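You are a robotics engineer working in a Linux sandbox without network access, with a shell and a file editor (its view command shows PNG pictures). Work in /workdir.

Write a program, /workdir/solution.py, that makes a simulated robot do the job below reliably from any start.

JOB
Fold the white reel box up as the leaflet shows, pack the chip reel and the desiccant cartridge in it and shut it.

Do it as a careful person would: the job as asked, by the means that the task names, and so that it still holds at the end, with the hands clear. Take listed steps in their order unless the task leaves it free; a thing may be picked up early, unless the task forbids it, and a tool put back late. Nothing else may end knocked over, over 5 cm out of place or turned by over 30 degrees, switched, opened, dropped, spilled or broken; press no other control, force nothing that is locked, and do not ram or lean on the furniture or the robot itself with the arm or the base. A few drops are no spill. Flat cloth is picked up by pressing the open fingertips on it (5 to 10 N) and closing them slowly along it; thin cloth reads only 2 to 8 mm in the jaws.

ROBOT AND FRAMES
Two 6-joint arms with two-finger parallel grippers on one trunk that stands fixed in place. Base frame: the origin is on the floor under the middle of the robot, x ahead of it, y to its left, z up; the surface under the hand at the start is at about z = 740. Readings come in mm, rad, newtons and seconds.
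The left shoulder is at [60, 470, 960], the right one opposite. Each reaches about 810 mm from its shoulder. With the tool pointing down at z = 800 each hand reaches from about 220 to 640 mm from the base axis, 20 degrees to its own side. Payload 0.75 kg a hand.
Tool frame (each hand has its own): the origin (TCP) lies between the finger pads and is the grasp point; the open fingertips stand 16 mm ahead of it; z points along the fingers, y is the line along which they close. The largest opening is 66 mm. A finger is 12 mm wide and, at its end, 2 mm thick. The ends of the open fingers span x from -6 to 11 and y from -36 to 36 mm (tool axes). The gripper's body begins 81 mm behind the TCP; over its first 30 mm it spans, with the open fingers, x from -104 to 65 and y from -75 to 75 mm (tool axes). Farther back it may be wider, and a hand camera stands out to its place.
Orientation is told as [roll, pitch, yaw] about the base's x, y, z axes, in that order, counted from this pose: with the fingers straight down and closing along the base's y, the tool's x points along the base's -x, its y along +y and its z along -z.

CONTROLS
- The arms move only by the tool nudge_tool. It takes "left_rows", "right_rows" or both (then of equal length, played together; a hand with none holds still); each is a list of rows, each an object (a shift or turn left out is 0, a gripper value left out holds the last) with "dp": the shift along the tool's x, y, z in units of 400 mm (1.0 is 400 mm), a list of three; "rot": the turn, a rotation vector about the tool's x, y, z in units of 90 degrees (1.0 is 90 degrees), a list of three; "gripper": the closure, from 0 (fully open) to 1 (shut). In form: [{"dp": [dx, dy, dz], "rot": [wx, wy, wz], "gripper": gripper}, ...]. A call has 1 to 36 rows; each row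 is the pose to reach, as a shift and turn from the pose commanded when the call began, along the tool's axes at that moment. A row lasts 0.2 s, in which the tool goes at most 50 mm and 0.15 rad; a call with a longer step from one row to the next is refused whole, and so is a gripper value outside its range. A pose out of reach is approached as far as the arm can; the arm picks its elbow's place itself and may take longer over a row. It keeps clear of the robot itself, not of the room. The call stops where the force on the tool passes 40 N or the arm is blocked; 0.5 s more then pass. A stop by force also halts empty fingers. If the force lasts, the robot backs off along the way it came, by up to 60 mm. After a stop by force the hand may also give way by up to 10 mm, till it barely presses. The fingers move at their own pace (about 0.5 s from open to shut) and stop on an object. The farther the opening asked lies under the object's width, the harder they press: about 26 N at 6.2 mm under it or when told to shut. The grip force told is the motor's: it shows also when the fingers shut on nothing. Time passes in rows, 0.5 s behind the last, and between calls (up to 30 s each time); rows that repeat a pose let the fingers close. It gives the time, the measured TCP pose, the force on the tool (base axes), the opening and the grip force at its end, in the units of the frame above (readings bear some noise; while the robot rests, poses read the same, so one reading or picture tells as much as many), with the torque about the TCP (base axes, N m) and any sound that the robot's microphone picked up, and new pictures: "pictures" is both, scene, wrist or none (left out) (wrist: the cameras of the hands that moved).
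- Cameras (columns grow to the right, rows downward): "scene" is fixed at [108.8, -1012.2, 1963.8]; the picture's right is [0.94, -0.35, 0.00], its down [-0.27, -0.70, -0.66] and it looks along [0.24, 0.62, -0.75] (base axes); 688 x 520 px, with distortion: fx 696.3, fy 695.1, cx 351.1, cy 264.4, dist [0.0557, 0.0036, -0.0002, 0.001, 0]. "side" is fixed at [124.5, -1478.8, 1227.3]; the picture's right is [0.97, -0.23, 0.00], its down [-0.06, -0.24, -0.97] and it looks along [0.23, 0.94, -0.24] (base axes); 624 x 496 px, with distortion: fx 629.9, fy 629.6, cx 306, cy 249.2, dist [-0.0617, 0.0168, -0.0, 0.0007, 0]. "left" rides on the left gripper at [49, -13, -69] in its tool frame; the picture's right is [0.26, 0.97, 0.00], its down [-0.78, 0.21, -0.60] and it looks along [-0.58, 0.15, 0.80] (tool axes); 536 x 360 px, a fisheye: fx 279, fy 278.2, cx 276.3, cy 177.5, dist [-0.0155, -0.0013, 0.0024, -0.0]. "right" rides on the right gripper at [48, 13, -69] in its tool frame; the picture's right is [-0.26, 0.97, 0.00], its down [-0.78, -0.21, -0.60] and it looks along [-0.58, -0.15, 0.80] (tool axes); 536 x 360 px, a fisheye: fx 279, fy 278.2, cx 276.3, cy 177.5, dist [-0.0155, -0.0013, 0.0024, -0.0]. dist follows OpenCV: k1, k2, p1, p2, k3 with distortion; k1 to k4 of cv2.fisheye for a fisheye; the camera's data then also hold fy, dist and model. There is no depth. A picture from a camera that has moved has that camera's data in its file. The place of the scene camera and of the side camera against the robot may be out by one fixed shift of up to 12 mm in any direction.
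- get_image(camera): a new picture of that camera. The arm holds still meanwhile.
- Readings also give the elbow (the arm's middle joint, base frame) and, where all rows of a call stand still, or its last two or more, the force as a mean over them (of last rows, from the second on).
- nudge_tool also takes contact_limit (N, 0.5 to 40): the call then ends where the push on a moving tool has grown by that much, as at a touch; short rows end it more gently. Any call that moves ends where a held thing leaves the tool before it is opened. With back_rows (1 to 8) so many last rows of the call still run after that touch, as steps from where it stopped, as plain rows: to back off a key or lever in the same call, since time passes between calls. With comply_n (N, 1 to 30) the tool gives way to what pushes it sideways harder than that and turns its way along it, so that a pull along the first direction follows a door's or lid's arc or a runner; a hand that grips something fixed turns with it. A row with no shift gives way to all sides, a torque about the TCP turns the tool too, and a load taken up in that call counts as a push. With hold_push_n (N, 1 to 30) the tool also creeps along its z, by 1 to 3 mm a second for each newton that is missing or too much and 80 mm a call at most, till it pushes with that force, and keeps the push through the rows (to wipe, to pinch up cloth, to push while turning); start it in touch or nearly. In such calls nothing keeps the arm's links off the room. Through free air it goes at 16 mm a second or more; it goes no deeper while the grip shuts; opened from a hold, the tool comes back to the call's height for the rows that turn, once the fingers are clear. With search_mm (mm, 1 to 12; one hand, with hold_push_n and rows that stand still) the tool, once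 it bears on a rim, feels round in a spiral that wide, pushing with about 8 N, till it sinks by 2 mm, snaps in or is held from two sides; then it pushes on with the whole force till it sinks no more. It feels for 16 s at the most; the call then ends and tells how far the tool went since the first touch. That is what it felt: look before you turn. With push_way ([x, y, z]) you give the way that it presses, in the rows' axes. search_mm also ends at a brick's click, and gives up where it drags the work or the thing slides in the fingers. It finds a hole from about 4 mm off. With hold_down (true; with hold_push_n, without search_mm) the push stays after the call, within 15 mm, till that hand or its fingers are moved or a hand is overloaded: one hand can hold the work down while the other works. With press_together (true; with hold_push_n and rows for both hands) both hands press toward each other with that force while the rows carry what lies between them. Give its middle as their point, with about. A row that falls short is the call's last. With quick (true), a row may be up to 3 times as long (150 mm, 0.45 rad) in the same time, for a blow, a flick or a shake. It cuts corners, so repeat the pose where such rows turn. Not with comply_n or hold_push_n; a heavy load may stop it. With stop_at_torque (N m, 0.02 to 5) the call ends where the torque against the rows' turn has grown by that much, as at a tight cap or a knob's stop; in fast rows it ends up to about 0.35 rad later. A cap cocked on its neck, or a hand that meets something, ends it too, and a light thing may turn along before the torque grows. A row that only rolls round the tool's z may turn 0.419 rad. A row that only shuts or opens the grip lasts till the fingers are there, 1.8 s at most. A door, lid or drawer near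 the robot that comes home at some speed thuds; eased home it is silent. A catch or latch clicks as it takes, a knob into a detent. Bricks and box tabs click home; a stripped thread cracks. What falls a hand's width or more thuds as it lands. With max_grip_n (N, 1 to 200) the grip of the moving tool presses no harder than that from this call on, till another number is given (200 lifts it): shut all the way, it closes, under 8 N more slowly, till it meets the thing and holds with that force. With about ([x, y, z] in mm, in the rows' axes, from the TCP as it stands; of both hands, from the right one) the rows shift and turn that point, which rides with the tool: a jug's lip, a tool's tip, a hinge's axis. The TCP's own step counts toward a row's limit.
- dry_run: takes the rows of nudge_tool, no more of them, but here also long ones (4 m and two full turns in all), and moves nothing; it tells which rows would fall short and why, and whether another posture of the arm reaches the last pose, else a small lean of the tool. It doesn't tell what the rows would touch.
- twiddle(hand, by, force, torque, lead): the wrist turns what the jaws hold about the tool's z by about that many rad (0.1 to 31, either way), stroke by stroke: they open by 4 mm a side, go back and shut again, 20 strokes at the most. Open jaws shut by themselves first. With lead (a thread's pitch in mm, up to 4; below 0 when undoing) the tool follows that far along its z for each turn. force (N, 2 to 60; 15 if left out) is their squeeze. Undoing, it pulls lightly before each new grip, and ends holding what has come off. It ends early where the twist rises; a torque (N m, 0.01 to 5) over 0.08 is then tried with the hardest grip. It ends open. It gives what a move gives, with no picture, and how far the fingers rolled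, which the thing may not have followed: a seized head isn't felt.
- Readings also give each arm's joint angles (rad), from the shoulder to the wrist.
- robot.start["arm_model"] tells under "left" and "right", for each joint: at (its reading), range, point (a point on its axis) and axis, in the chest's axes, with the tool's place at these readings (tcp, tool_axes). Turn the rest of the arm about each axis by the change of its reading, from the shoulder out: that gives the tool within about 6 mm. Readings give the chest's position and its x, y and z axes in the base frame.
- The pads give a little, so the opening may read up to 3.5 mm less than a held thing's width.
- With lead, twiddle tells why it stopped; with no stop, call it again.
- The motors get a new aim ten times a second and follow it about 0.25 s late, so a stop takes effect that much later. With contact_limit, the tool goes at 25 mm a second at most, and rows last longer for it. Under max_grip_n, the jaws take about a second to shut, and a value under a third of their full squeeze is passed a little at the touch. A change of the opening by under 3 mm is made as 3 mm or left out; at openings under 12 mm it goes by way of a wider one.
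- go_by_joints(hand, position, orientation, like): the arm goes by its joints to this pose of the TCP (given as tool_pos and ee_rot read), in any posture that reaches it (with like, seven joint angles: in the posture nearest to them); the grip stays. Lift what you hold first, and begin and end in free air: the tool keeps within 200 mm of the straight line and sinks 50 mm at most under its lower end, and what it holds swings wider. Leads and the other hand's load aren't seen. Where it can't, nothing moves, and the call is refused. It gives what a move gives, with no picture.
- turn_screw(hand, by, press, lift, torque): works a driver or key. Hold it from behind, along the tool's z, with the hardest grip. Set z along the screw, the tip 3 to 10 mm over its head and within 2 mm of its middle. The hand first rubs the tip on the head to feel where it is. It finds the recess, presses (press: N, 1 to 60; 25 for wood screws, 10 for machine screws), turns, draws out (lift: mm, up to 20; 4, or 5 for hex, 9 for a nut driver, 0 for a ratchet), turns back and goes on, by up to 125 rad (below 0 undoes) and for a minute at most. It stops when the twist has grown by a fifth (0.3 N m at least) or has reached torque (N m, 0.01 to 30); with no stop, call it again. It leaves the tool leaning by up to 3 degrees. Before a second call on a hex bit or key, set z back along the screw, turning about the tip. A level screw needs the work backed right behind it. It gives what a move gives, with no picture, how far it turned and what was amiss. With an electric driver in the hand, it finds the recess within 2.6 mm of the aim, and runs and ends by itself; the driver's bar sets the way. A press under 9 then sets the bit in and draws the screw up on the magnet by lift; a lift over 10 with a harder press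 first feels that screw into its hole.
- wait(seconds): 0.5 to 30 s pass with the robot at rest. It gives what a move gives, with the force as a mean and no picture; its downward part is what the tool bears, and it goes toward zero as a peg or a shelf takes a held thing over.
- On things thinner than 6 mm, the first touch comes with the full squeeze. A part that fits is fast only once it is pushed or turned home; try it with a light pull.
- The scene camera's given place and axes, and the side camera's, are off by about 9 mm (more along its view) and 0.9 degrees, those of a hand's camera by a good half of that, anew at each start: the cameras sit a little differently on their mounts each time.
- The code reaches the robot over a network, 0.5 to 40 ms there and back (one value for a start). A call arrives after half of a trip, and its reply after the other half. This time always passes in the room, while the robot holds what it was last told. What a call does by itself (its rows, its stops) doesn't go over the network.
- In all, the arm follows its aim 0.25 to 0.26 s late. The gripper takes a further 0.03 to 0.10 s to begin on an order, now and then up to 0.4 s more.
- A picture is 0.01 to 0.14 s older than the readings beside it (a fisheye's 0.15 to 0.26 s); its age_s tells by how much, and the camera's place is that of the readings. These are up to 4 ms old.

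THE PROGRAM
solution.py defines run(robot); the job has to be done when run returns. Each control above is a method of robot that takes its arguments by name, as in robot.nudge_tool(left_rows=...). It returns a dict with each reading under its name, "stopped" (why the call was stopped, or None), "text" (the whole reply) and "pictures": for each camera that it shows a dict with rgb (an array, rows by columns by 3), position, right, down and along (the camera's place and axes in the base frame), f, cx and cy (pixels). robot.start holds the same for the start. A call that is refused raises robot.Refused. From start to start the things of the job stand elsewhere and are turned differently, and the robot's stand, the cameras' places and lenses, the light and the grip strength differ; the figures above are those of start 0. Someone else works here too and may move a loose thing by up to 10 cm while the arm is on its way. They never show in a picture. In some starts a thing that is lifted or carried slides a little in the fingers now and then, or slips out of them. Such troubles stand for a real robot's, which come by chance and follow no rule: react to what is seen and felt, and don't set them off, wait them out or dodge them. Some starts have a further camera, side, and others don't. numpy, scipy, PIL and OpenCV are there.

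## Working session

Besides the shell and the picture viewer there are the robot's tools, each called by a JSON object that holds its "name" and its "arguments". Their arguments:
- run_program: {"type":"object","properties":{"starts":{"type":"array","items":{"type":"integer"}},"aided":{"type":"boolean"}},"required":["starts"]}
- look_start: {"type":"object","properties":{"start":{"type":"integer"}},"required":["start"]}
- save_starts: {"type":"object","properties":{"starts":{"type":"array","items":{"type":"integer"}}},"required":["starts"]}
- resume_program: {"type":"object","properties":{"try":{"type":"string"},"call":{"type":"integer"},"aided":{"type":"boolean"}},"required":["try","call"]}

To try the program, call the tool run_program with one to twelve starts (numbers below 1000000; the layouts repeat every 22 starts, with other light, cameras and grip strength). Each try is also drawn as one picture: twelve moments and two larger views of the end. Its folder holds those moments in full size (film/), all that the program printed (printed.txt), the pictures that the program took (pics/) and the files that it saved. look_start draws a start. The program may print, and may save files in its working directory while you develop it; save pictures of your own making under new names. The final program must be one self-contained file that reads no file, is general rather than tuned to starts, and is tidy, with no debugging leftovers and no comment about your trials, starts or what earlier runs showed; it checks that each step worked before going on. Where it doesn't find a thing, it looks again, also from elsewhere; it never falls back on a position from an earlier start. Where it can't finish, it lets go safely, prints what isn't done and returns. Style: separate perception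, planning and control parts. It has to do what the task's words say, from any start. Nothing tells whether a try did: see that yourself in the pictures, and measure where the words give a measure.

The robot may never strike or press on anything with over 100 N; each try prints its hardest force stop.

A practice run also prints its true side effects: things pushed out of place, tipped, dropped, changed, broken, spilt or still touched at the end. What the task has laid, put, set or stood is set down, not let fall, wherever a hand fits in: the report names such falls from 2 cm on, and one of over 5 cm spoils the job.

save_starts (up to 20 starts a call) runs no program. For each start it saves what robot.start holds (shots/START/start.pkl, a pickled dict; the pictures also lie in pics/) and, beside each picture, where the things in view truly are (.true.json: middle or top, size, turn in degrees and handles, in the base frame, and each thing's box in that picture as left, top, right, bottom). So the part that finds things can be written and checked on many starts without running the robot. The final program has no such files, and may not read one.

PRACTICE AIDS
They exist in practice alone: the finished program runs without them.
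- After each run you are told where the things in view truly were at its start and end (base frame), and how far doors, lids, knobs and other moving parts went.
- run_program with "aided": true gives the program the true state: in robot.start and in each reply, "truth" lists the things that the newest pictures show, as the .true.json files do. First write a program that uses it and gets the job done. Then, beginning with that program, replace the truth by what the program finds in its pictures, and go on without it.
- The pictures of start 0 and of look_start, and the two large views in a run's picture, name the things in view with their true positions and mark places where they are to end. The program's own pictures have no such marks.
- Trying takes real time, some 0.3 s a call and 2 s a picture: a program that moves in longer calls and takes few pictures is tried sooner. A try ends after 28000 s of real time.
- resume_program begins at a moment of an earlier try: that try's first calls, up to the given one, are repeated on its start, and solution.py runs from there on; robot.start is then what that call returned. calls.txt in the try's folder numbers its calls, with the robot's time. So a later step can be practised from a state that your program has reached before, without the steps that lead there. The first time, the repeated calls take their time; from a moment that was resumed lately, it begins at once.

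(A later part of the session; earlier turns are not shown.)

{"name": "run_program", "arguments": {"starts": [0,1,4,18,21,5,6,7], "aided": true}}

```text
start 0: the program ran to its end; ended at 1990 s after 825 calls; force stops 6, the hardest at 64 N; side effects: none; picture: runs/091_start0/film.png
truly, at the start (base frame, mm): white reel box middle [437.0, -51.0, 741.0], turned 13.0 degrees; chip reel middle [527.0, -387.0, 835.0], turned 13.0 degrees; white reel box inside top [436.0, -50.0, 743.0], turned 13.0 degrees; desiccant cartridge middle [558.0, 379.0, 748.0], turned 62.0 degrees; white reel box back wall middle [406.0, 82.0, 741.0], turned to -0.0 degrees (shut 90.0, open 0.0); white reel box left back ear middle [277.0, 52.0, 741.0], turned to 0.0 degrees (shut 90.0, open 0.0); white reel box lid middle [376.0, 211.0, 741.0], turned to 0.0 degrees (shut 90.0, open 0.0); white reel box left lid wing middle [256.0, 187.0, 741.0], turned to 0.0 degrees (shut 90.0, open 0.0); white reel box right back ear middle [535.0, 112.0, 741.0], turned to 0.0 degrees (shut 90.0, open 0.0); white reel box right lid wing middle [494.0, 242.0, 741.0], turned to 0.0 degrees (shut 90.0, open 0.0); white reel box left side middle [308.0, -81.0, 741.0], turned to 0.0 degrees (shut 90.0, open 0.0); white reel box lid flap middle [347.0, 335.0, 741.0], turned to 0.0 degrees (shut 90.0, open 0.0); white reel box right side middle [566.0, -22.0, 741.0], turned to 0.0 degrees (shut 90.0, open 0.0); white reel box front wall middle [468.0, -185.0, 741.0], turned to -0.0 degrees (shut 90.0, open 0.0); white reel box left front ear middle [339.0, -215.0, 741.0], turned to 0.0 degrees (shut 90.0, open 0.0)
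truly, at the end (base frame, mm): white reel box middle [411.0, -133.0, 742.0], turned -1.0 degrees; chip reel middle [527.0, -387.0, 835.0], turned 13.0 degrees; white reel box inside top [411.0, -131.0, 743.0], turned -1.0 degrees; desiccant cartridge middle [580.0, 540.0, 748.0], turned 0.0 degrees; white reel box inner wall middle [407.0, -298.0, 788.0], turned to 25.8 degrees (shut 90.0, open 0.0); white reel box wall top middle [407.0, -295.0, 760.0], turned to 43.8 degrees (shut 90.0, open 0.0); white reel box left front ear middle [331.0, -241.0, 767.0], turned to 86.0 degrees (shut 90.0, open 0.0); white reel box front wall middle [408.0, -269.0, 749.0], turned to 17.7 degrees (shut 90.0, open 0.0); white reel box right front ear middle [487.0, -245.0, 768.0], turned to 86.3 degrees (shut 90.0, open 0.0); reel holder middle [526.0, -388.0, 761.0], turned -77.0 degrees; white reel box lid flap middle [421.0, 264.0, 742.0], turned to -0.0 degrees (shut 90.0, open 0.0); white reel box left lid wing middle [316.0, 142.0, 762.0], turned to 90.4 degrees (shut 90.0, open 0.0); white reel box left side middle [304.0, -130.0, 767.0], turned to 89.5 degrees (shut 90.0, open 0.0); white reel box right side middle [519.0, -136.0, 767.0], turned to 87.4 degrees (shut 90.0, open 0.0); white reel box lid middle [418.0, 136.0, 742.0], turned to 0.0 degrees (shut 90.0, open 0.0); white reel box right lid wing middle [520.0, 137.0, 762.0], turned to 90.8 degrees (shut 90.0, open 0.0)
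truly, parts that move: white reel box back wall turns from 90 (shut) to 0 (open) degrees: -0 at the start, -3.5 to 11.6 on the way, -0 at the end; white reel box left back ear turns from 90 (shut) to 0 (open) degrees: 0 at the start, -43.7 to 141.7 on the way, 68 at the end; white reel box lid turns from 90 (shut) to 0 (open) degrees: 0 at the start, -2.1 to 4.2 on the way, 0 at the end; white reel box left lid wing turns from 90 (shut) to 0 (open) degrees: 0 at the start, -0.1 to 151.5 on the way, 90.4 at the end; white reel box right back ear turns from 90 (shut) to 0 (open) degrees: 0 at the start, -27.9 to 149.8 on the way, 88.2 at the end; white reel box right lid wing turns from 90 (shut) to 0 (open) degrees: 0 at the start, 0 to 152.1 on the way, 90.8 at the end; white reel box left side turns from 90 (shut) to 0 (open) degrees: 0 at the start, 0 to 150.4 on the way, 89.5 at the end; white reel box lid flap turns from 90 (shut) to 0 (open) degrees: 0 at the start, 0 to 0 on the way, -0 at the end
rolling the front wall in: stopped in row 21 (right hand): the force on the tool passed its limit at 40 N (the readings are from after the stop); the commanded pose is now the measured one
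rolling the front wall in: stopped in row 22 (right hand): the force on the tool passed its limit at 44 N (the readings are from after the stop); the commanded pose is now the measured one
rolling the front wall in: stopped in row 22 (right hand): the force on the tool passed its limit at 43 N (the readings are from after the stop); the commanded pose is now the measured one
rolling the front wall in: stopped in row 25 (right hand): the force on the tool passed its limit at 46 N (the readings are from after the stop); the commanded pose is now the measured one
rolling the front wall in: stopped in row 22 (right hand): the force on the tool passed its limit at 43 N (the readings are from after the stop); the commanded pose is now the measured one
folding flap: stopped in row 4 (right hand): the force on the tool passed its limit at 64 N (the readings are from after the stop); the commanded pose is now the measured one
step 4
achieve:2435 < stand_up:2448 < fold_lid:2496 < trial:2689 <run_path>.Failure: folding flap did not work

start 1: the program ran to its end; ended at 1871 s after 710 calls; force stops 1, the hardest at 40 N; side effects: none; picture: runs/091_start1/film.png
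truly, at the start (base frame, mm): white reel box middle [397.0, -148.0, 741.0], turned 12.0 degrees; chip reel middle [391.0, -429.0, 835.0], turned 30.0 degrees; white reel box inside top [396.0, -146.0, 743.0], turned 12.0 degrees; desiccant cartridge middle [569.0, 283.0, 748.0], turned -124.0 degrees; white reel box back wall middle [368.0, -14.0, 741.0], turned to -0.0 degrees (shut 90.0, open 0.0); white reel box lid middle [341.0, 115.0, 741.0], turned to 0.0 degrees (shut 90.0, open 0.0); white reel box left back ear middle [239.0, -42.0, 741.0], turned to 0.0 degrees (shut 90.0, open 0.0); white reel box left lid wing middle [220.0, 93.0, 741.0], turned to 0.0 degrees (shut 90.0, open 0.0); white reel box right back ear middle [497.0, 13.0, 741.0], turned to 0.0 degrees (shut 90.0, open 0.0); reel holder middle [390.0, -430.0, 761.0], turned -60.0 degrees; white reel box right lid wing middle [460.0, 144.0, 741.0], turned to 0.0 degrees (shut 90.0, open 0.0); white reel box inner wall middle [437.0, -338.0, 741.0], turned to 0.0 degrees (shut 90.0, open 0.0); white reel box wall top middle [431.0, -311.0, 741.0], turned to -0.0 degrees (shut 90.0, open 0.0); white reel box front wall middle [425.0, -282.0, 741.0], turned to -0.0 degrees (shut 90.0, open 0.0); white reel box left side middle [267.0, -176.0, 741.0], turned to 0.0 degrees (shut 90.0, open 0.0); white reel box left front ear middle [296.0, -310.0, 741.0], turned to 0.0 degrees (shut 90.0, open 0.0)
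truly, at the end (base frame, mm): white reel box middle [411.0, -8.0, 742.0], turned -12.0 degrees; chip reel middle [391.0, -429.0, 835.0], turned 30.0 degrees; white reel box inside top [412.0, -6.0, 743.0], turned -12.0 degrees; desiccant cartridge middle [576.0, 550.0, 748.0], turned 1.0 degrees; white reel box lid flap middle [484.0, 335.0, 864.0], turned to 60.6 degrees (shut 90.0, open 0.0); white reel box left lid wing middle [363.0, 258.0, 812.0], turned to 89.7 degrees (shut 90.0, open 0.0); white reel box lid middle [465.0, 243.0, 792.0], turned to 28.5 degrees (shut 90.0, open 0.0); reel holder middle [390.0, -430.0, 761.0], turned -60.0 degrees; white reel box right lid wing middle [562.0, 216.0, 812.0], turned to 93.3 degrees (shut 90.0, open 0.0); white reel box wall top middle [389.0, -114.0, 793.0], turned to 86.7 degrees (shut 90.0, open 0.0); white reel box right front ear middle [465.0, -130.0, 768.0], turned to 89.6 degrees (shut 90.0, open 0.0); white reel box front wall middle [388.0, -117.0, 767.0], turned to 89.4 degrees (shut 90.0, open 0.0); white reel box inner wall middle [389.0, -110.0, 768.0], turned to 92.4 degrees (shut 90.0, open 0.0); white reel box left back ear middle [358.0, 116.0, 767.0], turned to 86.2 degrees (shut 90.0, open 0.0); white reel box back wall middle [440.0, 127.0, 742.0], turned to -0.0 degrees (shut 90.0, open 0.0); white reel box left front ear middle [313.0, -98.0, 767.0], turned to 89.6 degrees (shut 90.0, open 0.0)
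truly, parts that move: white reel box back wall turns from 90 (shut) to 0 (open) degrees: -0 at the start, -3.6 to 11.4 on the way, -0 at the end; white reel box lid turns from 90 (shut) to 0 (open) degrees: 0 at the start, -4.7 to 96 on the way, 28.5 at the end; white reel box left back ear turns from 90 (shut) to 0 (open) degrees: 0 at the start, -26.9 to 152.2 on the way, 86.2 at the end; white reel box left lid wing turns from 90 (shut) to 0 (open) degrees: 0 at the start, 0 to 150.7 on the way, 89.7 at the end; white reel box right back ear turns from 90 (shut) to 0 (open) degrees: 0 at the start, -68.5 to 155.7 on the way, 92.1 at the end; white reel box right lid wing turns from 90 (shut) to 0 (open) degrees: 0 at the start, 0 to 156.2 on the way, 93.3 at the end; white reel box inner wall turns from 90 (shut) to 0 (open) degrees: 0 at the start, 0 to 109.3 on the way, 92.4 at the end; white reel box wall top turns from 90 (shut) to 0 (open) degrees: -0 at the start, -0 to 96.3 on the way, 86.7 at the end
rolling the front wall in: stopped in row 25 (right hand): the force on the tool passed its limit at 40 N (the readings are from after the stop); the commanded pose is now the measured one
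step 4
fold_lid:2504 < trial:2689 <run_path>.Failure: the back wall does not come up

start 4: the program ran to its end; ended at 647 s after 348 calls; force stops 7, the hardest at 51 N; side effects: none; picture: runs/091_start4/film.png
truly, at the start (base frame, mm): white reel box middle [366.0, -94.0, 741.0], turned -5.0 degrees; chip reel middle [580.0, -347.0, 835.0], turned 1.0 degrees; white reel box inside top [367.0, -92.0, 743.0], turned -5.0 degrees; desiccant cartridge middle [557.0, 426.0, 748.0], turned -124.0 degrees; white reel box lid middle [390.0, 174.0, 741.0], turned to 0.0 degrees (shut 90.0, open 0.0); white reel box back wall middle [378.0, 43.0, 741.0], turned to -0.0 degrees (shut 90.0, open 0.0); white reel box right lid wing middle [512.0, 167.0, 741.0], turned to 0.0 degrees (shut 90.0, open 0.0); white reel box left lid wing middle [268.0, 188.0, 741.0], turned to 0.0 degrees (shut 90.0, open 0.0); white reel box lid flap middle [401.0, 301.0, 741.0], turned to 0.0 degrees (shut 90.0, open 0.0); white reel box right back ear middle [510.0, 31.0, 741.0], turned to 0.0 degrees (shut 90.0, open 0.0); white reel box left back ear middle [247.0, 54.0, 741.0], turned to 0.0 degrees (shut 90.0, open 0.0); white reel box right side middle [498.0, -105.0, 741.0], turned to 0.0 degrees (shut 90.0, open 0.0); white reel box left side middle [235.0, -83.0, 741.0], turned to 0.0 degrees (shut 90.0, open 0.0); box leaflet middle [707.0, 17.0, 873.0], turned -90.0 degrees; white reel box front wall middle [355.0, -231.0, 741.0], turned to -0.0 degrees (shut 90.0, open 0.0)
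truly, at the end (base frame, mm): white reel box middle [371.0, -65.0, 742.0], turned -5.0 degrees; chip reel middle [580.0, -347.0, 835.0], turned 1.0 degrees; white reel box inside top [371.0, -63.0, 743.0], turned -5.0 degrees; desiccant cartridge middle [575.0, 543.0, 748.0], turned -179.0 degrees; white reel box lid flap middle [409.0, 330.0, 741.0], turned to -0.0 degrees (shut 90.0, open 0.0); white reel box inner wall middle [352.0, -259.0, 741.0], turned to 0.0 degrees (shut 90.0, open 0.0); white reel box wall top middle [355.0, -230.0, 742.0], turned to -0.0 degrees (shut 90.0, open 0.0); white reel box lid middle [397.0, 203.0, 741.0], turned to 0.0 degrees (shut 90.0, open 0.0); reel holder middle [579.0, -347.0, 761.0], turned -89.0 degrees; white reel box front wall middle [358.0, -202.0, 742.0], turned to 0.0 degrees (shut 90.0, open 0.0); white reel box left lid wing middle [275.0, 218.0, 742.0], turned to 0.0 degrees (shut 90.0, open 0.0); white reel box right front ear middle [489.0, -214.0, 742.0], turned to 0.0 degrees (shut 90.0, open 0.0); white reel box right lid wing middle [519.0, 195.0, 742.0], turned to 0.0 degrees (shut 90.0, open 0.0); white reel box left front ear middle [227.0, -189.0, 742.0], turned to 1.1 degrees (shut 90.0, open 0.0); white reel box back wall middle [384.0, 72.0, 742.0], turned to -0.0 degrees (shut 90.0, open 0.0)
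truly, parts that move: white reel box lid turns from 90 (shut) to 0 (open) degrees: 0 at the start, 0 to 0 on the way, 0 at the end; white reel box back wall turns from 90 (shut) to 0 (open) degrees: -0 at the start, -0 to -0 on the way, -0 at the end; white reel box right lid wing turns from 90 (shut) to 0 (open) degrees: 0 at the start, 0 to 0 on the way, 0 at the end; white reel box left lid wing turns from 90 (shut) to 0 (open) degrees: 0 at the start, 0 to 0 on the way, 0 at the end; white reel box lid flap turns from 90 (shut) to 0 (open) degrees: 0 at the start, 0 to 0 on the way, -0 at the end; white reel box right back ear turns from 90 (shut) to 0 (open) degrees: 0 at the start, 0 to 0 on the way, 0 at the end; white reel box left back ear turns from 90 (shut) to 0 (open) degrees: 0 at the start, 0 to 0 on the way, 0 at the end; white reel box right side turns from 90 (shut) to 0 (open) degrees: 0 at the start, 0 to 0 on the way, 0 at the end
folding side+: stopped in row 5 (right hand): the force on the tool passed its limit at 44 N (the readings are from after the stop); the commanded pose is now the measured one
folding side+: stopped in row 5 (right hand): the force on the tool passed its limit at 46 N (the readings are from after the stop); the commanded pose is now the measured one
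folding side+: stopped in row 5 (right hand): the force on the tool passed its limit at 51 N (the readings are from after the stop); the commanded pose is now the measured one
folding side+: stopped in row 5 (right hand): the force on the tool passed its limit at 45 N (the readings are from after the stop); the commanded pose is now the measured one
folding side+: stopped in row 6 (right hand): the force on the tool passed its limit at 40 N (the readings are from after the stop); the commanded pose is now the measured one
folding side+: stopped in row 6 (right hand): the force on the tool passed its limit at 40 N (the readings are from after the stop); the commanded pose is now the measured one
folding side+: stopped in row 6 (right hand): the force on the tool passed its limit at 42 N (the readings are from after the stop); the commanded pose is now the measured one
step 1
achieve:2435 < stand_up:2448 < fold_sides:2461 < trial:2689 <run_path>.Failure: folding side+ did not work

start 18: the program ran to its end; ended at 525 s after 241 calls; force stops 7, the hardest at 42 N; side effects: none; picture: runs/091_start18/film.png
truly, at the start (base frame, mm): white reel box middle [375.0, -74.0, 741.0], turned 16.0 degrees; chip reel middle [496.0, -401.0, 835.0], turned -27.0 degrees; white reel box inside top [375.0, -72.0, 743.0], turned 16.0 degrees; desiccant cartridge middle [462.0, 386.0, 748.0], turned -176.0 degrees; white reel box back wall middle [338.0, 58.0, 741.0], turned to -0.0 degrees (shut 90.0, open 0.0); white reel box inner wall middle [429.0, -261.0, 741.0], turned to 0.0 degrees (shut 90.0, open 0.0); white reel box wall top middle [421.0, -233.0, 741.0], turned to -0.0 degrees (shut 90.0, open 0.0); white reel box front wall middle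 [413.0, -206.0, 741.0], turned to -0.0 degrees (shut 90.0, open 0.0); white reel box lid middle [301.0, 185.0, 741.0], turned to 0.0 degrees (shut 90.0, open 0.0); white reel box right back ear middle [465.0, 94.0, 741.0], turned to 0.0 degrees (shut 90.0, open 0.0); white reel box left front ear middle [286.0, -242.0, 741.0], turned to 0.0 degrees (shut 90.0, open 0.0); white reel box left back ear middle [211.0, 22.0, 741.0], turned to 0.0 degrees (shut 90.0, open 0.0); white reel box right lid wing middle [418.0, 222.0, 741.0], turned to 0.0 degrees (shut 90.0, open 0.0); reel holder middle [494.0, -400.0, 761.0], turned -117.0 degrees; white reel box left lid wing middle [183.0, 155.0, 741.0], turned to 0.0 degrees (shut 90.0, open 0.0); white reel box right front ear middle [540.0, -169.0, 741.0], turned to -0.0 degrees (shut 90.0, open 0.0)
truly, at the end (base frame, mm): white reel box middle [369.0, -54.0, 742.0], turned 22.0 degrees; chip reel middle [496.0, -401.0, 835.0], turned -27.0 degrees; white reel box inside top [368.0, -53.0, 743.0], turned 22.0 degrees; desiccant cartridge middle [449.0, 561.0, 748.0], turned -180.0 degrees; reel holder middle [494.0, -400.0, 761.0], turned -117.0 degrees; white reel box right lid wing middle [381.0, 245.0, 742.0], turned to 0.0 degrees (shut 90.0, open 0.0); white reel box inner wall middle [442.0, -235.0, 742.0], turned to 0.1 degrees (shut 90.0, open 0.0); white reel box left front ear middle [298.0, -231.0, 742.0], turned to 1.3 degrees (shut 90.0, open 0.0); white reel box lid flap middle [221.0, 314.0, 742.0], turned to 0.1 degrees (shut 90.0, open 0.0); white reel box wall top middle [431.0, -208.0, 742.0], turned to -0.0 degrees (shut 90.0, open 0.0); white reel box front wall middle [420.0, -182.0, 742.0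], turned to 0.0 degrees (shut 90.0, open 0.0); white reel box lid middle [268.0, 196.0, 741.0], turned to 0.0 degrees (shut 90.0, open 0.0); white reel box right back ear middle [440.0, 122.0, 742.0], turned to 0.1 degrees (shut 90.0, open 0.0); white reel box right front ear middle [543.0, -132.0, 742.0], turned to 0.0 degrees (shut 90.0, open 0.0)
truly, parts that move: white reel box back wall turns from 90 (shut) to 0 (open) degrees: -0 at the start, -0 to -0 on the way, -0 at the end; white reel box inner wall turns from 90 (shut) to 0 (open) degrees: 0 at the start, 0 to 0.1 on the way, 0.1 at the end; white reel box wall top turns from 90 (shut) to 0 (open) degrees: -0 at the start, -0 to -0 on the way, -0 at the end; white reel box front wall turns from 90 (shut) to 0 (open) degrees: -0 at the start, -0 to -0 on the way, 0 at the end; white reel box lid turns from 90 (shut) to 0 (open) degrees: 0 at the start, 0 to 0 on the way, 0 at the end; white reel box right back ear turns from 90 (shut) to 0 (open) degrees: 0 at the start, 0 to 0.1 on the way, 0.1 at the end; white reel box left front ear turns from 90 (shut) to 0 (open) degrees: 0 at the start, 0 to 1.3 on the way, 1.3 at the end; white reel box left back ear turns from 90 (shut) to 0 (open) degrees: 0 at the start, 0 to 0.1 on the way, 0.1 at the end
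folding side+: stopped in row 9 (right hand): the force on the tool passed its limit at 40 N (the readings are from after the stop); the commanded pose is now the measured one
folding side+: stopped in row 6 (left hand): the force on the tool passed its limit at 40 N (the readings are from after the stop); the commanded pose is now the measured one
folding side+: stopped in row 6 (left hand): the force on the tool passed its limit at 40 N (the readings are from after the stop); the commanded pose is now the measured one
folding side+: stopped in row 9 (left hand): the force on the tool passed its limit at 40 N (the readings are from after the stop); the commanded pose is now the measured one
folding side+: stopped in row 7 (left hand): the force on the tool passed its limit at 40 N (the readings are from after the stop); the commanded pose is now the measured one
folding side+: stopped in row 6 (left hand): the force on the tool passed its limit at 42 N (the readings are from after the stop); the commanded pose is now the measured one
folding side+: stopped in row 6 (left hand): the force on the tool passed its limit at 40 N (the readings are from after the stop); the commanded pose is now the measured one
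step 1
achieve:2435 < stand_up:2448 < fold_sides:2461 < trial:2689 <run_path>.Failure: folding side+ did not work

start 21: the program ran to its end; ended at 2500 s after 987 calls; force stops 2, the hardest at 46 N; side effects: none; picture: runs/091_start21/film.png
truly, at the start (base frame, mm): white reel box middle [413.0, 59.0, 741.0], turned -3.0 degrees; chip reel middle [475.0, -314.0, 835.0], turned 34.0 degrees; white reel box inside top [413.0, 61.0, 743.0], turned -3.0 degrees; desiccant cartridge middle [449.0, 547.0, 748.0], turned 65.0 degrees; white reel box lid middle [427.0, 328.0, 741.0], turned to 0.0 degrees (shut 90.0, open 0.0); white reel box back wall middle [420.0, 196.0, 741.0], turned to -0.0 degrees (shut 90.0, open 0.0); white reel box left lid wing middle [305.0, 338.0, 741.0], turned to 0.0 degrees (shut 90.0, open 0.0); white reel box right lid wing middle [550.0, 325.0, 741.0], turned to 0.0 degrees (shut 90.0, open 0.0); white reel box left back ear middle [288.0, 203.0, 741.0], turned to 0.0 degrees (shut 90.0, open 0.0); white reel box right back ear middle [552.0, 189.0, 741.0], turned to 0.0 degrees (shut 90.0, open 0.0); white reel box lid flap middle [434.0, 456.0, 741.0], turned to 0.0 degrees (shut 90.0, open 0.0); white reel box left side middle [281.0, 66.0, 741.0], turned to 0.0 degrees (shut 90.0, open 0.0); white reel box right side middle [545.0, 52.0, 741.0], turned to 0.0 degrees (shut 90.0, open 0.0); box leaflet middle [778.0, 120.0, 873.0], turned -81.0 degrees; white reel box front wall middle [405.0, -78.0, 741.0], turned to -0.0 degrees (shut 90.0, open 0.0)
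truly, at the end (base frame, mm): white reel box middle [362.0, -112.0, 742.0], turned -13.0 degrees; chip reel middle [475.0, -314.0, 835.0], turned 34.0 degrees; white reel box inside top [362.0, -111.0, 743.0], turned -13.0 degrees; desiccant cartridge middle [449.0, 547.0, 748.0], turned 65.0 degrees; white reel box inner wall middle [327.0, -269.0, 784.0], turned to 43.1 degrees (shut 90.0, open 0.0); white reel box right front ear middle [413.0, -236.0, 767.0], turned to 88.4 degrees (shut 90.0, open 0.0); white reel box wall top middle [326.0, -272.0, 756.0], turned to 42.6 degrees (shut 90.0, open 0.0); reel holder middle [473.0, -315.0, 761.0], turned -56.0 degrees; white reel box front wall middle [332.0, -246.0, 748.0], turned to 13.5 degrees (shut 90.0, open 0.0); white reel box lid flap middle [448.0, 275.0, 742.0], turned to -0.0 degrees (shut 90.0, open 0.0); white reel box left front ear middle [262.0, -204.0, 767.0], turned to 84.0 degrees (shut 90.0, open 0.0); white reel box left lid wing middle [325.0, 175.0, 762.0], turned to 100.2 degrees (shut 90.0, open 0.0); white reel box right side middle [466.0, -135.0, 767.0], turned to 90.1 degrees (shut 90.0, open 0.0); white reel box lid middle [420.0, 151.0, 742.0], turned to 0.0 degrees (shut 90.0, open 0.0); white reel box right lid wing middle [521.0, 132.0, 762.0], turned to 88.4 degrees (shut 90.0, open 0.0); white reel box left side middle [258.0, -89.0, 767.0], turned to 89.4 degrees (shut 90.0, open 0.0)
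truly, parts that move: white reel box lid turns from 90 (shut) to 0 (open) degrees: 0 at the start, -2.2 to 1.7 on the way, 0 at the end; white reel box back wall turns from 90 (shut) to 0 (open) degrees: -0 at the start, -3.6 to 9.7 on the way, -0 at the end; white reel box left lid wing turns from 90 (shut) to 0 (open) degrees: 0 at the start, 0 to 167.1 on the way, 100.2 at the end; white reel box right lid wing turns from 90 (shut) to 0 (open) degrees: 0 at the start, 0 to 148.3 on the way, 88.4 at the end; white reel box left back ear turns from 90 (shut) to 0 (open) degrees: 0 at the start, -42.9 to 144.1 on the way, 80.1 at the end; white reel box right back ear turns from 90 (shut) to 0 (open) degrees: 0 at the start, -64.2 to 150.2 on the way, 87.9 at the end; white reel box lid flap turns from 90 (shut) to 0 (open) degrees: 0 at the start, 0 to 0 on the way, -0 at the end; white reel box left side turns from 90 (shut) to 0 (open) degrees: 0 at the start, 0 to 150.2 on the way, 89.4 at the end
rolling the front wall in: stopped in row 23 (right hand): the force on the tool passed its limit at 46 N (the readings are from after the stop); the commanded pose is now the measured one
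rolling the front wall in: stopped in row 23 (right hand): the force on the tool passed its limit at 46 N (the readings are from after the stop); the commanded pose is now the measured one
step 4
achieve:2435 < stand_up:2448 < fold_lid:2496 < trial:2689 <run_path>.Failure: folding flap did not work

start 5: the program ran to its end; ended at 1330 s after 554 calls; force stops 4, the hardest at 46 N; side effects: none; picture: runs/091_start5/film.png
truly, at the start (base frame, mm): white reel box middle [474.0, -44.0, 741.0], turned 18.0 degrees; chip reel middle [617.0, -295.0, 835.0], turned 28.0 degrees; white reel box inside top [473.0, -43.0, 743.0], turned 18.0 degrees; desiccant cartridge middle [329.0, 446.0, 748.0], turned -167.0 degrees; white reel box left side middle [348.0, -85.0, 741.0], turned to 0.0 degrees (shut 90.0, open 0.0); white reel box left front ear middle [391.0, -216.0, 741.0], turned to 0.0 degrees (shut 90.0, open 0.0); white reel box left lid wing middle [272.0, 177.0, 741.0], turned to 0.0 degrees (shut 90.0, open 0.0); white reel box left back ear middle [305.0, 45.0, 741.0], turned to 0.0 degrees (shut 90.0, open 0.0); white reel box lid middle [390.0, 212.0, 741.0], turned to 0.0 degrees (shut 90.0, open 0.0); white reel box back wall middle [431.0, 86.0, 741.0], turned to -0.0 degrees (shut 90.0, open 0.0); white reel box front wall middle [516.0, -175.0, 741.0], turned to -0.0 degrees (shut 90.0, open 0.0); white reel box wall top middle [525.0, -202.0, 741.0], turned to -0.0 degrees (shut 90.0, open 0.0); white reel box lid flap middle [350.0, 333.0, 741.0], turned to 0.0 degrees (shut 90.0, open 0.0); white reel box inner wall middle [534.0, -229.0, 741.0], turned to 0.0 degrees (shut 90.0, open 0.0); white reel box right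 lid wing middle [505.0, 253.0, 741.0], turned to 0.0 degrees (shut 90.0, open 0.0); white reel box right back ear middle [556.0, 127.0, 741.0], turned to 0.0 degrees (shut 90.0, open 0.0)
truly, at the end (base frame, mm): white reel box middle [427.0, -14.0, 742.0], turned -12.0 degrees; chip reel middle [617.0, -295.0, 835.0], turned 28.0 degrees; white reel box inside top [427.0, -12.0, 743.0], turned -12.0 degrees; desiccant cartridge middle [322.0, 560.0, 748.0], turned 179.0 degrees; white reel box left lid wing middle [364.0, 278.0, 742.0], turned to 1.3 degrees (shut 90.0, open 0.0); white reel box inner wall middle [397.0, -156.0, 796.0], turned to 44.1 degrees (shut 90.0, open 0.0); white reel box lid flap middle [509.0, 374.0, 742.0], turned to 0.0 degrees (shut 90.0, open 0.0); white reel box wall top middle [395.0, -167.0, 771.0], turned to 43.7 degrees (shut 90.0, open 0.0); white reel box lid middle [483.0, 249.0, 741.0], turned to 0.0 degrees (shut 90.0, open 0.0); white reel box front wall middle [399.0, -145.0, 755.0], turned to 30.4 degrees (shut 90.0, open 0.0); white reel box right front ear middle [479.0, -138.0, 767.0], turned to 86.4 degrees (shut 90.0, open 0.0); reel holder middle [615.0, -296.0, 761.0], turned -62.0 degrees; white reel box left back ear middle [373.0, 115.0, 768.0], turned to 76.0 degrees (shut 90.0, open 0.0); white reel box left front ear middle [327.0, -105.0, 768.0], turned to 86.2 degrees (shut 90.0, open 0.0); white reel box right lid wing middle [603.0, 228.0, 742.0], turned to 1.1 degrees (shut 90.0, open 0.0); white reel box back wall middle [455.0, 120.0, 741.0], turned to -0.0 degrees (shut 90.0, open 0.0)
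truly, parts that move: white reel box left side turns from 90 (shut) to 0 (open) degrees: 0 at the start, 0 to 145.7 on the way, 87.3 at the end; white reel box left front ear turns from 90 (shut) to 0 (open) degrees: 0 at the start, -26.7 to 145.7 on the way, 86.2 at the end; white reel box left lid wing turns from 90 (shut) to 0 (open) degrees: 0 at the start, 0 to 3 on the way, 1.3 at the end; white reel box left back ear turns from 90 (shut) to 0 (open) degrees: 0 at the start, -26.7 to 141.2 on the way, 76 at the end; white reel box lid turns from 90 (shut) to 0 (open) degrees: 0 at the start, -2.1 to 3.9 on the way, 0 at the end; white reel box back wall turns from 90 (shut) to 0 (open) degrees: -0 at the start, -3.6 to 10.6 on the way, -0 at the end; white reel box front wall turns from 90 (shut) to 0 (open) degrees: -0 at the start, -0 to 90.8 on the way, 30.4 at the end; white reel box wall top turns from 90 (shut) to 0 (open) degrees: -0 at the start, -0 to 97.1 on the way, 43.7 at the end
rolling the front wall in: stopped in row 25 (right hand): the force on the tool passed its limit at 40 N (the readings are from after the stop); the commanded pose is now the measured one
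rolling the front wall in: stopped in row 24 (right hand): the force on the tool passed its limit at 46 N (the readings are from after the stop); the commanded pose is now the measured one
rolling the front wall in: stopped in row 22 (right hand): the force on the tool passed its limit at 41 N (the readings are from after the stop); the commanded pose is now the measured one
rolling the front wall in: stopped in row 22 (right hand): the force on the tool passed its limit at 40 N (the readings are from after the stop); the commanded pose is now the measured one
step 3
achieve:2435 < fold_front:2486 < trial:2689 <run_path>.Failure: rolling the front wall in did not work

start 6: the program ran to its end; ended at 2246 s after 913 calls; force stops 9, the hardest at 56 N; side effects: none; picture: runs/091_start6/film.png
truly, at the start (base frame, mm): white reel box middle [459.0, -12.0, 741.0], turned -5.0 degrees; chip reel middle [393.0, -392.0, 835.0], turned -12.0 degrees; white reel box inside top [459.0, -11.0, 743.0], turned -5.0 degrees; desiccant cartridge middle [471.0, 480.0, 748.0], turned 122.0 degrees; white reel box left back ear middle [341.0, 136.0, 741.0], turned to 0.0 degrees (shut 90.0, open 0.0); white reel box left lid wing middle [363.0, 271.0, 741.0], turned to 0.0 degrees (shut 90.0, open 0.0); white reel box back wall middle [472.0, 124.0, 741.0], turned to -0.0 degrees (shut 90.0, open 0.0); white reel box lid middle [485.0, 256.0, 741.0], turned to 0.0 degrees (shut 90.0, open 0.0); white reel box left side middle [327.0, 0.0, 741.0], turned to 0.0 degrees (shut 90.0, open 0.0); white reel box left front ear middle [315.0, -137.0, 741.0], turned to 0.0 degrees (shut 90.0, open 0.0); white reel box front wall middle [446.0, -149.0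, 741.0], turned to -0.0 degrees (shut 90.0, open 0.0); white reel box wall top middle [443.0, -178.0, 741.0], turned to -0.0 degrees (shut 90.0, open 0.0); white reel box inner wall middle [441.0, -206.0, 741.0], turned to 0.0 degrees (shut 90.0, open 0.0); white reel box lid flap middle [497.0, 383.0, 741.0], turned to 0.0 degrees (shut 90.0, open 0.0); white reel box right back ear middle [603.0, 111.0, 741.0], turned to 0.0 degrees (shut 90.0, open 0.0); white reel box right lid wing middle [607.0, 247.0, 741.0], turned to 0.0 degrees (shut 90.0, open 0.0)
truly, at the end (base frame, mm): white reel box middle [420.0, 7.0, 742.0], turned -11.0 degrees; chip reel middle [393.0, -392.0, 835.0], turned -12.0 degrees; white reel box inside top [420.0, 9.0, 743.0], turned -11.0 degrees; desiccant cartridge middle [471.0, 480.0, 748.0], turned 122.0 degrees; reel holder middle [392.0, -392.0, 761.0], turned -102.0 degrees; white reel box left lid wing middle [353.0, 299.0, 742.0], turned to 1.2 degrees (shut 90.0, open 0.0); white reel box lid flap middle [497.0, 396.0, 742.0], turned to 0.0 degrees (shut 90.0, open 0.0); white reel box lid middle [472.0, 271.0, 741.0], turned to 0.0 degrees (shut 90.0, open 0.0); white reel box inner wall middle [394.0, -122.0, 799.0], turned to 33.8 degrees (shut 90.0, open 0.0); white reel box wall top middle [390.0, -140.0, 778.0], turned to 60.0 degrees (shut 90.0, open 0.0); white reel box left back ear middle [362.0, 134.0, 770.0], turned to 79.7 degrees (shut 90.0, open 0.0); white reel box front wall middle [394.0, -121.0, 758.0], turned to 40.2 degrees (shut 90.0, open 0.0); white reel box right lid wing middle [593.0, 251.0, 742.0], turned to 1.1 degrees (shut 90.0, open 0.0); white reel box back wall middle [446.0, 142.0, 742.0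], turned to -0.0 degrees (shut 90.0, open 0.0); white reel box right front ear middle [473.0, -115.0, 766.0], turned to 88.3 degrees (shut 90.0, open 0.0); white reel box left front ear middle [319.0, -85.0, 770.0], turned to 86.4 degrees (shut 90.0, open 0.0)
truly, parts that move: white reel box left back ear turns from 90 (shut) to 0 (open) degrees: 0 at the start, -9.8 to 141 on the way, 79.7 at the end; white reel box left lid wing turns from 90 (shut) to 0 (open) degrees: 0 at the start, 0 to 2.2 on the way, 1.2 at the end; white reel box back wall turns from 90 (shut) to 0 (open) degrees: -0 at the start, -3.6 to 9.8 on the way, -0 at the end; white reel box lid turns from 90 (shut) to 0 (open) degrees: 0 at the start, -2.2 to 2.8 on the way, 0 at the end; white reel box left side turns from 90 (shut) to 0 (open) degrees: 0 at the start, 0 to 139.3 on the way, 83.4 at the end; white reel box left front ear turns from 90 (shut) to 0 (open) degrees: 0 at the start, -9.8 to 145.8 on the way, 86.4 at the end; white reel box front wall turns from 90 (shut) to 0 (open) degrees: -0 at the start, -0 to 91.3 on the way, 40.2 at the end; white reel box wall top turns from 90 (shut) to 0 (open) degrees: -0 at the start, -0 to 114.6 on the way, 60 at the end
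rolling the front wall in: stopped in row 23 (right hand): the force on the tool passed its limit at 41 N (the readings are from after the stop); the commanded pose is now the measured one
rolling the front wall in: stopped in row 22 (right hand): the force on the tool passed its limit at 43 N (the readings are from after the stop); the commanded pose is now the measured one
rolling the front wall in: stopped in row 22 (right hand): the force on the tool passed its limit at 44 N (the readings are from after the stop); the commanded pose is now the measured one
rolling the front wall in: stopped in row 22 (right hand): the force on the tool passed its limit at 44 N (the readings are from after the stop); the commanded pose is now the measured one
rolling the front wall in: stopped in row 22 (right hand): the force on the tool passed its limit at 41 N (the readings are from after the stop); the commanded pose is now the measured one
rolling the front wall in: stopped in row 23 (right hand): the force on the tool passed its limit at 56 N (the readings are from after the stop); the commanded pose is now the measured one
rolling the front wall in: a pose was out of reach
rolling the front wall in: a pose was out of reach
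rolling the front wall in: stopped in row 24 (right hand): the force on the tool passed its limit at 56 N (the readings are from after the stop); the commanded pose is now the measured one
rolling the front wall in: stopped in row 23 (right hand): the force on the tool passed its limit at 55 N (the readings are from after the stop); the commanded pose is now the measured one
rolling the front wall in: stopped in row 22 (right hand): the force on the tool passed its limit at 42 N (the readings are from after the stop); the commanded pose is now the measured one
step 3
fold_front:2491 < trial:2689 <run_path>.Failure: the front wall does not stay tucked in

start 7: the program ran to its end; ended at 1913 s after 728 calls; force stops 0; side effects: none; picture: runs/091_start7/film.png
truly, at the start (base frame, mm): white reel box middle [426.0, -142.0, 741.0], turned -9.0 degrees; chip reel middle [424.0, -453.0, 835.0], turned -19.0 degrees; white reel box inside top [426.0, -140.0, 743.0], turned -9.0 degrees; desiccant cartridge middle [624.0, 326.0, 748.0], turned -29.0 degrees; white reel box front wall middle [405.0, -277.0, 741.0], turned to -0.0 degrees (shut 90.0, open 0.0); white reel box wall top middle [401.0, -306.0, 741.0], turned to -0.0 degrees (shut 90.0, open 0.0); white reel box inner wall middle [396.0, -334.0, 741.0], turned to 0.0 degrees (shut 90.0, open 0.0); white reel box left back ear middle [316.0, 14.0, 741.0], turned to 0.0 degrees (shut 90.0, open 0.0); white reel box back wall middle [447.0, -6.0, 741.0], turned to -0.0 degrees (shut 90.0, open 0.0); white reel box left lid wing middle [347.0, 147.0, 741.0], turned to 0.0 degrees (shut 90.0, open 0.0); white reel box right front ear middle [535.0, -298.0, 741.0], turned to 0.0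 degrees (shut 90.0, open 0.0); white reel box left front ear middle [275.0, -257.0, 741.0], turned to 0.0 degrees (shut 90.0, open 0.0); reel holder middle [422.0, -453.0, 761.0], turned -109.0 degrees; white reel box lid middle [467.0, 124.0, 741.0], turned to 0.0 degrees (shut 90.0, open 0.0); white reel box left side middle [295.0, -122.0, 741.0], turned to 0.0 degrees (shut 90.0, open 0.0); white reel box right side middle [557.0, -162.0, 741.0], turned to 0.0 degrees (shut 90.0, open 0.0)
truly, at the end (base frame, mm): white reel box middle [412.0, -12.0, 742.0], turned -12.0 degrees; chip reel middle [424.0, -453.0, 835.0], turned -19.0 degrees; white reel box inside top [413.0, -10.0, 743.0], turned -12.0 degrees; desiccant cartridge middle [574.0, 520.0, 748.0], turned 1.0 degrees; white reel box lid flap middle [487.0, 330.0, 865.0], turned to 59.0 degrees (shut 90.0, open 0.0); white reel box left lid wing middle [366.0, 254.0, 812.0], turned to 89.9 degrees (shut 90.0, open 0.0); white reel box lid middle [467.0, 238.0, 793.0], turned to 28.8 degrees (shut 90.0, open 0.0); reel holder middle [422.0, -453.0, 761.0], turned -109.0 degrees; white reel box right lid wing middle [566.0, 210.0, 812.0], turned to 88.9 degrees (shut 90.0, open 0.0); white reel box wall top middle [389.0, -118.0, 793.0], turned to 85.4 degrees (shut 90.0, open 0.0); white reel box right front ear middle [465.0, -135.0, 768.0], turned to 89.6 degrees (shut 90.0, open 0.0); white reel box front wall middle [388.0, -121.0, 767.0], turned to 89.5 degrees (shut 90.0, open 0.0); white reel box inner wall middle [390.0, -114.0, 768.0], turned to 93.8 degrees (shut 90.0, open 0.0); white reel box left back ear middle [359.0, 111.0, 768.0], turned to 89.4 degrees (shut 90.0, open 0.0); white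 reel box left front ear middle [313.0, -101.0, 768.0], turned to 89.7 degrees (shut 90.0, open 0.0); white reel box back wall middle [442.0, 122.0, 742.0], turned to -0.0 degrees (shut 90.0, open 0.0)
truly, parts that move: white reel box front wall turns from 90 (shut) to 0 (open) degrees: -0 at the start, -0 to 90.8 on the way, 89.5 at the end; white reel box wall top turns from 90 (shut) to 0 (open) degrees: -0 at the start, -0.1 to 97.2 on the way, 85.4 at the end; white reel box inner wall turns from 90 (shut) to 0 (open) degrees: 0 at the start, 0 to 109.6 on the way, 93.8 at the end; white reel box left back ear turns from 90 (shut) to 0 (open) degrees: 0 at the start, -12.1 to 153.5 on the way, 89.4 at the end; white reel box back wall turns from 90 (shut) to 0 (open) degrees: -0 at the start, -3.6 to 10.9 on the way, -0 at the end; white reel box left lid wing turns from 90 (shut) to 0 (open) degrees: 0 at the start, 0 to 150.9 on the way, 89.9 at the end; white reel box right front ear turns from 90 (shut) to 0 (open) degrees: 0 at the start, -70.7 to 144.8 on the way, 89.6 at the end; white reel box left front ear turns from 90 (shut) to 0 (open) degrees: 0 at the start, -12.1 to 145.5 on the way, 89.7 at the end
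step 4
fold_lid:2504 < trial:2689 <run_path>.Failure: the back wall does not come up
```

```bash
cd /workdir && for s in 0 1 7; do python3 dev/lg.py "091_start$s" | cut -c1-170 | sed 's/: the force on the to.*//; s/stopped in //'; done
```

```text
===== 091_start0
gauge [-2.  2.  0.]
bearings  edge [212.   0.]
   reel [ 526 -385  194] [527, -387, 835] 13
   cartridge [557 380  62] [558, 379, 748] 62
   leaflet [727.  -68   7. ] [727, -68, 873] -83
#57 take cartridge fit(-0,-1,0 q0.76)
#62 lay left cartridge
#66 roll side+ {0.44 r a40f-1s0} => 8/7? E(1,-3,-0) => 
#86 drag  to 410 -10 -5
#86 fold side+ 149 18 {0.56 r a-85f1s24l8} => 85/86?
#122 fold side+ 150 18 {1.00 r a-85f1s24l14} => 87/87? OFF fE+ -26/-13
#145 tilt side- {0.54 r a-70f-1s15} => 10/10? OFF fE+ -26/-13
#163 fold side- 149 18 {0.24 l a85f1s0l8} => 89/89? OFF fE+ -26/-13 OFF fE- -14/-23
#185 ear bE+ 146 {0.89 l h315l20f-1} <h> => 89/88?
#208 ear bE- 146 {0.94 l h0l0f-1} <h> => 85/83
#231 ear fE+ 146 {0.86 r h0l0f1} <h> => 85/86
#254 ear fE- 146 {0.83 r h135l10f1} <h> => 85/86
#277 tilt front {0.30 l a85f-1s42} => 10/8 top=-1/0 inner=-0/0 OFF bE- 85/68
#295 curl  {0.42 r f-1s0} => front=48/47 top=22~6/29 inner=10~5/1 OFF bE- 85/68 OFF top 22/30 OFF inner 10/2
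#317 fold side+ 97 {0.73 r a-85f1s12l14}
#330 fold side- 97 {0.71 l a85f-1s0l14}
#343 tuck  {0.74 r f1s12} => front=47/51 top=56~8/54 inner=63~7/62 OFF bE- 84/68 OFF front 47/52
#370 fold side+ 97 {0.48 r a0f1s24l14} =>  OFF bE- 83/68 r63:X
#383 tuck  r65:0.67 r66:0.63 {0.74 r f1s12} <STOP row 21 (right hand): the force on the t> !!stopped in row 21 (right hand)
#417 fold side+ 97 r69:0.63 r70:0.69 {0.21 r a-40f1s12l14} =>  OFF bE- 83/68 OFF front 89/44 OFF inner 36/51 r71:X
#430 tuck  r73:X r74:X {0.74 r f1s12} <STOP row 22 (right hand): the force on the t> !!stopped in row 22 (right hand)
#464 fold side+ 97 {0.60 r a-85f-1s12l14}
#477 tuck  r80:0.69 {0.74 r f1s12} <STOP row 22 (right hand): the force on the t> !!stopped in row 22 (right hand)
#497 seat_tabs  {1.00 r f1l0 E(-2,-35,-0)} => front=81/40 top=21~7/56 inner=32~7/49 E(-3,-31,-0) OFF bE- 82/68 OFF front 81/40 OFF top 21/56 OFF inner 32/49 l84:X =>  E(0
#511 tuck  {0.74 r f1s12 E(1,-19,-0)} <STOP row 25 (right hand): the force on the t> !!stopped in row 25 (right hand)
#545 tuck  {0.74 r f1s12} <STOP row 22 (right hand): the force on the t> !!stopped in row 22 (right hand)
#565 seat_tabs  {1.00 r f1l0 E(-2,-32,-0)} => front=89/39 top=86/57 inner=93/39 E(-3,-38,-0) OFF bE- 80/68 OFF front 89/39 OFF top 86/57 OFF inner 93/39 r95:0.69
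#575 seat_tabs  {1.00 r f1l0 E(-3,-37,-0)} => front=89/39 top=86/57 inner=93/39 E(-3,-39,-0) OFF bE- 80/68 OFF front 89/39 OFF top 86/57 OFF inner 93/39 r97:0.68
#585 tilt wing+ r98:0.67 r99:0.66 {0.57 r a-20f1s-15 E(-3,-38,-0)} => 9~5/9 OFF front 90/40 OFF top 86/57 OFF inner 93/39 l100:X r101:X =>  OFF front 91/40 OFF top 86/57 
#629 carry  to 405 -130 -4
#629 fold wing+ 149 12 {0.63 l a280f-1s-24l8} => 91/90 OFF front 91/40 OFF top 86/57 OFF inner 93/39
#659 tilt wing- {0.61 r a-20f-1s0} => 8/10 E(3,0,0) OFF front 91/40 OFF top 86/57 OFF inner 93/39
#677 fold wing- 149 12 {0.28 l a280f1s0l14} => 89/90 OFF front 92/40 OFF top 86/57 OFF inner 93/39
#698 tilt flap r120:0.56 r121:0.56 {0.36 r a0f-1s15} <STOP row 4 (right hand)
#717 tilt flap r123:0.61 r124:0.61 {0.37 r a0f-1s15} => 0/-0 OFF front 93/18 OFF top 85/45 OFF inner 93/28
#735 tilt flap r127:0.67 {0.37 r a0f-1s15} => 0/-0 OFF front 93/18 OFF top 85/44 OFF inner 93/26
#753 tilt flap r130:0.67 {0.37 r a0f-1s15} => 0/-0 OFF front 93/18 OFF top 85/44 OFF inner 93/26
#771 tilt flap r132:0.62 r133:0.66 {0.37 r a0f-1s15} => 1/-0 OFF front 92/18 OFF top 85/44 OFF inner 93/26
#789 tilt flap r135:0.66 r136:0.66 {0.37 r a0f-1s15} => 0/-0 OFF front 92/18 OFF top 85/44 OFF inner 93/26
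#807 tilt flap r138:0.62 r139:0.66 {0.37 r a0f-1s15} => 1/-0 OFF front 92/18 OFF top 85/44 OFF inner 93/26
END #825 cpu72 side+=84/
===== 091_start1
gauge [-2.  -4.  -0.6]
bearings  edge [212.   0.] r13:0.58
   reel [ 387 -432   29] [391, -429, 835] 30
   cartridge [569 278.   55] [569, 283, 748] -124
   leaflet [ 749 -178   13]
#56 take cartridge fit(0,-2,1 q0.77)
#61 lay left cartridge => 
#65 drag  to 392 -35 -19
#65 roll side+ {0.21 l a85f1s0} => 7/7?
#98 fold side+ 149 18 {1.00 r a-85f1s12l14} => 95/94 OFF fE+ -15/-38
#120 tilt side- {0.67 r a-70f-1s0} => 9/8? =>  {0.66 r a-60f-1s20}
#138 carry  to 428 -10 -12
#138 fold side- 149 18 {0.46 l a85f1s-12l14} => 88/87?
#169 ear bE+ 146 {0.24 l h315l20f-1} <h> <h> => 85/84?
#195 ear bE- 146 {1.00 l h0l0f-1} <h> <h> => 84/83
#221 ear fE+ 146 {1.00 r h0l10f1} <h> => 85/86
#244 ear fE- 146 {0.87 r h135l10f1} <h> => 87/87
#267 tilt front {0.39 l a85f-1s30} => 12/10 top=-1/0 inner=-1/0 OFF bE- 84/67
#285 curl  {0.36 r f-1s0} => front=48/47 top=20~5/28 inner=9~5/1 OFF bE- 83/67 OFF top 20/28 OFF inner 9/2
#307 fold side+ 97 {0.70 r a-85f1s12l14}
#320 fold side- 97 {0.57 l a85f1s0l14}
#333 tuck  r56:0.57 r57:0.56 {0.74 r f1s12} <STOP row 25 (right hand): the force on the t> !!stopped in row 25 (right hand)
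#358 tuck  r62:0.66 r63:X {0.74 r f1s12} <click> <click> => front=89/89 top=86/81 inner=93/98 OFF bE- 83/67 OFF top 86/81 OFF inner 93/98
#390 seat_tabs  {1.00 r f1l0} => front=89/89 top=86/89 inner=93/89 OFF bE- 83/67 =>  {1.00 r a0f1s0}
#400 carry  to 405 -130 -4
#400 tilt wing+ {0.66 r a-20f-1s0} => 11/10
#427 fold wing+ 149 12 {0.44 l a280f-1s-24l8} => 94/93
#448 tilt wing- r75:0.66 {0.62 r a-20f-1s0} => 10/10
#466 fold wing- 149 12 {0.36 l a280f1s0l14} => 89/90
#487 tilt flap {0.25 r a0f-1s15} => 8/8
#505 fold flap 124 0 {0.72 l a0f1s0l14} => 63/63
#523 raise_lid  {0.35 l a-40f1s0} => back=5/-0? lid=22/28 OFF lid 22/28
#546 ear bE- 152 {0.75 l h270l10f-1} => 89/88? =>  l93:X
#566 raise_lid  l95:X l96:X {0.35 l a-40f1s0} => back=4/-0? lid=23/28 OFF lid 23/28 =>  {1.00 r a0f-1s0}
#596 carry  to 410 -10 -12
#596 ear bE+ 155 {0.79 l h315l20f-1} => 93/92? =>  l103:X
#625 raise_lid  l105:X l106:X {0.35 l a-40f-1s0} => back=3/-0 lid=25/29
#660 ear bE- 155 {0.78 l h0l0f-1} => 87/86 =>  l112:X
#680 raise_lid  l114:X l115:X {0.35 l a-40f-1s0} => back=3/-0 lid=24/28 OFF lid 24/28
END #710 cpu62 side+=88/
===== 091_start7
gauge [ 1.   2.  -0.2]
bearings  edge [264.   0.]
   reel [ 424.  -450  -19] [424, -453, 835] -19
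   cartridge [624 328 -28] [624, 326, 748] -29
   leaflet [ 794 -225   16] [797, -230, 873] -73
#57 take cartridge fit(0,-2,-0 q0.58)
#62 lay left cartridge
#66 roll side+ {0.74 l a40f1s12} => 1/0
#87 roll side+ {0.62 l a85f-1s0} => 7/8
#107 fold side+ 149 18 {0.53 r a0f1s24l8} => 95/94
#130 tilt side- {0.74 r a-70f-1s0} => 6/6 =>  {1.00 r a-60f1s20}
#148 carry  to 410 -10 -12
#148 fold side- 149 18 {0.51 l a85f-1s0l8} => 86/83? E(-4,0,-0) OFF fE- -15/-1
#182 ear bE+ 146 {0.69 l h315l20f-1} <h> => 86/85?
#205 ear bE- 146 {1.00 l h0l0f-1} <h> => 86/85
#228 ear fE+ 146 {0.83 r h0l0f1} <h> => 85/85
#251 ear fE- 146 {0.81 r h0l0f1} <h> => 84/84
#274 tilt front {0.40 l a85f-1s30} => 11/9 top=-1/0 inner=-0/0 OFF bE- 86/68 =>  OFF bE- 86/68 {1.00 l a0f1s0}
#292 carry  to 428 -10 -19
#292 curl  {0.54 r f1s0} => front=48/47 top=21~6/30 inner=11~6/1 OFF bE- 86/68 OFF top 21/31 OFF inner 11/2
#323 fold side+ 97 {0.68 r a-85f1s24l14}
#336 fold side- 97 {0.61 l a-40f1s0l14}
#349 tuck  {0.74 r f1s12} <h> <click> <click> => front=88/89 top=44~9/79 inner=33~10/99 OFF bE- 85/69 OFF fE+ 83/90 OFF top 44/80 OFF inner 33/99
#378 tuck  r66:0.69 {0.74 r f1s12} => front=89/89 top=86/81 inner=93/97 OFF bE- 85/69 OFF top 86/82 OFF inner 93/98
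#400 seat_tabs  {1.00 r f-1l0} => front=89/89 top=86/88 inner=93/90 OFF bE- 85/69 =>  OFF bE- 85/69 r70:X =>  r72:0.60 {1.00 r a0f1s0}
#410 carry  to 405 -130 -4
#410 tilt wing+ {0.67 r a60f1s-15} => 11/11
#445 fold wing+ 149 12 {0.49 l a280f-1s-24l8} => 89/89
#465 tilt wing- {0.68 r a-20f-1s0} => 6/7
#483 fold wing- 149 12 {0.25 l a280f1s0l14} => 89/90
#504 tilt flap {0.39 r a0f-1s15} => 8/8
#522 fold flap 124 0 {0.67 l a0f1s0l14} => 62/61
#540 raise_lid  {0.35 l a-40f1s0} => back=4/-0? lid=24/28 OFF lid 24/29
#563 ear bE- 152 {0.79 l h270l10f-1} => 88/87? =>  l98:X
#583 raise_lid  l100:X l101:X {0.35 l a-40f1s0} => back=4/-0? lid=24/28 OFF lid 24/28 =>  r103:0.63 {1.00 r a0f1s0}
#613 carry  to 410 -10 -12
#613 ear bE+ 155 {0.84 l h315l20f-1} => 93/92? =>  l108:X
#642 raise_lid  l110:X l111:X {0.35 l a-40f-1s0} => back=4/-0 lid=24/28 OFF back 4/-0 OFF lid 24/29
#677 ear bE- 155 {0.84 l h0l0f-1} => 89/87 =>  l117:X
#697 raise_lid  l119:X l120:X {0.35 l a-40f-1s0} => back=6/-0 lid=22/28 OFF back 6/-0 OFF lid 22/29
END #728 cpu61 side+=89/
```

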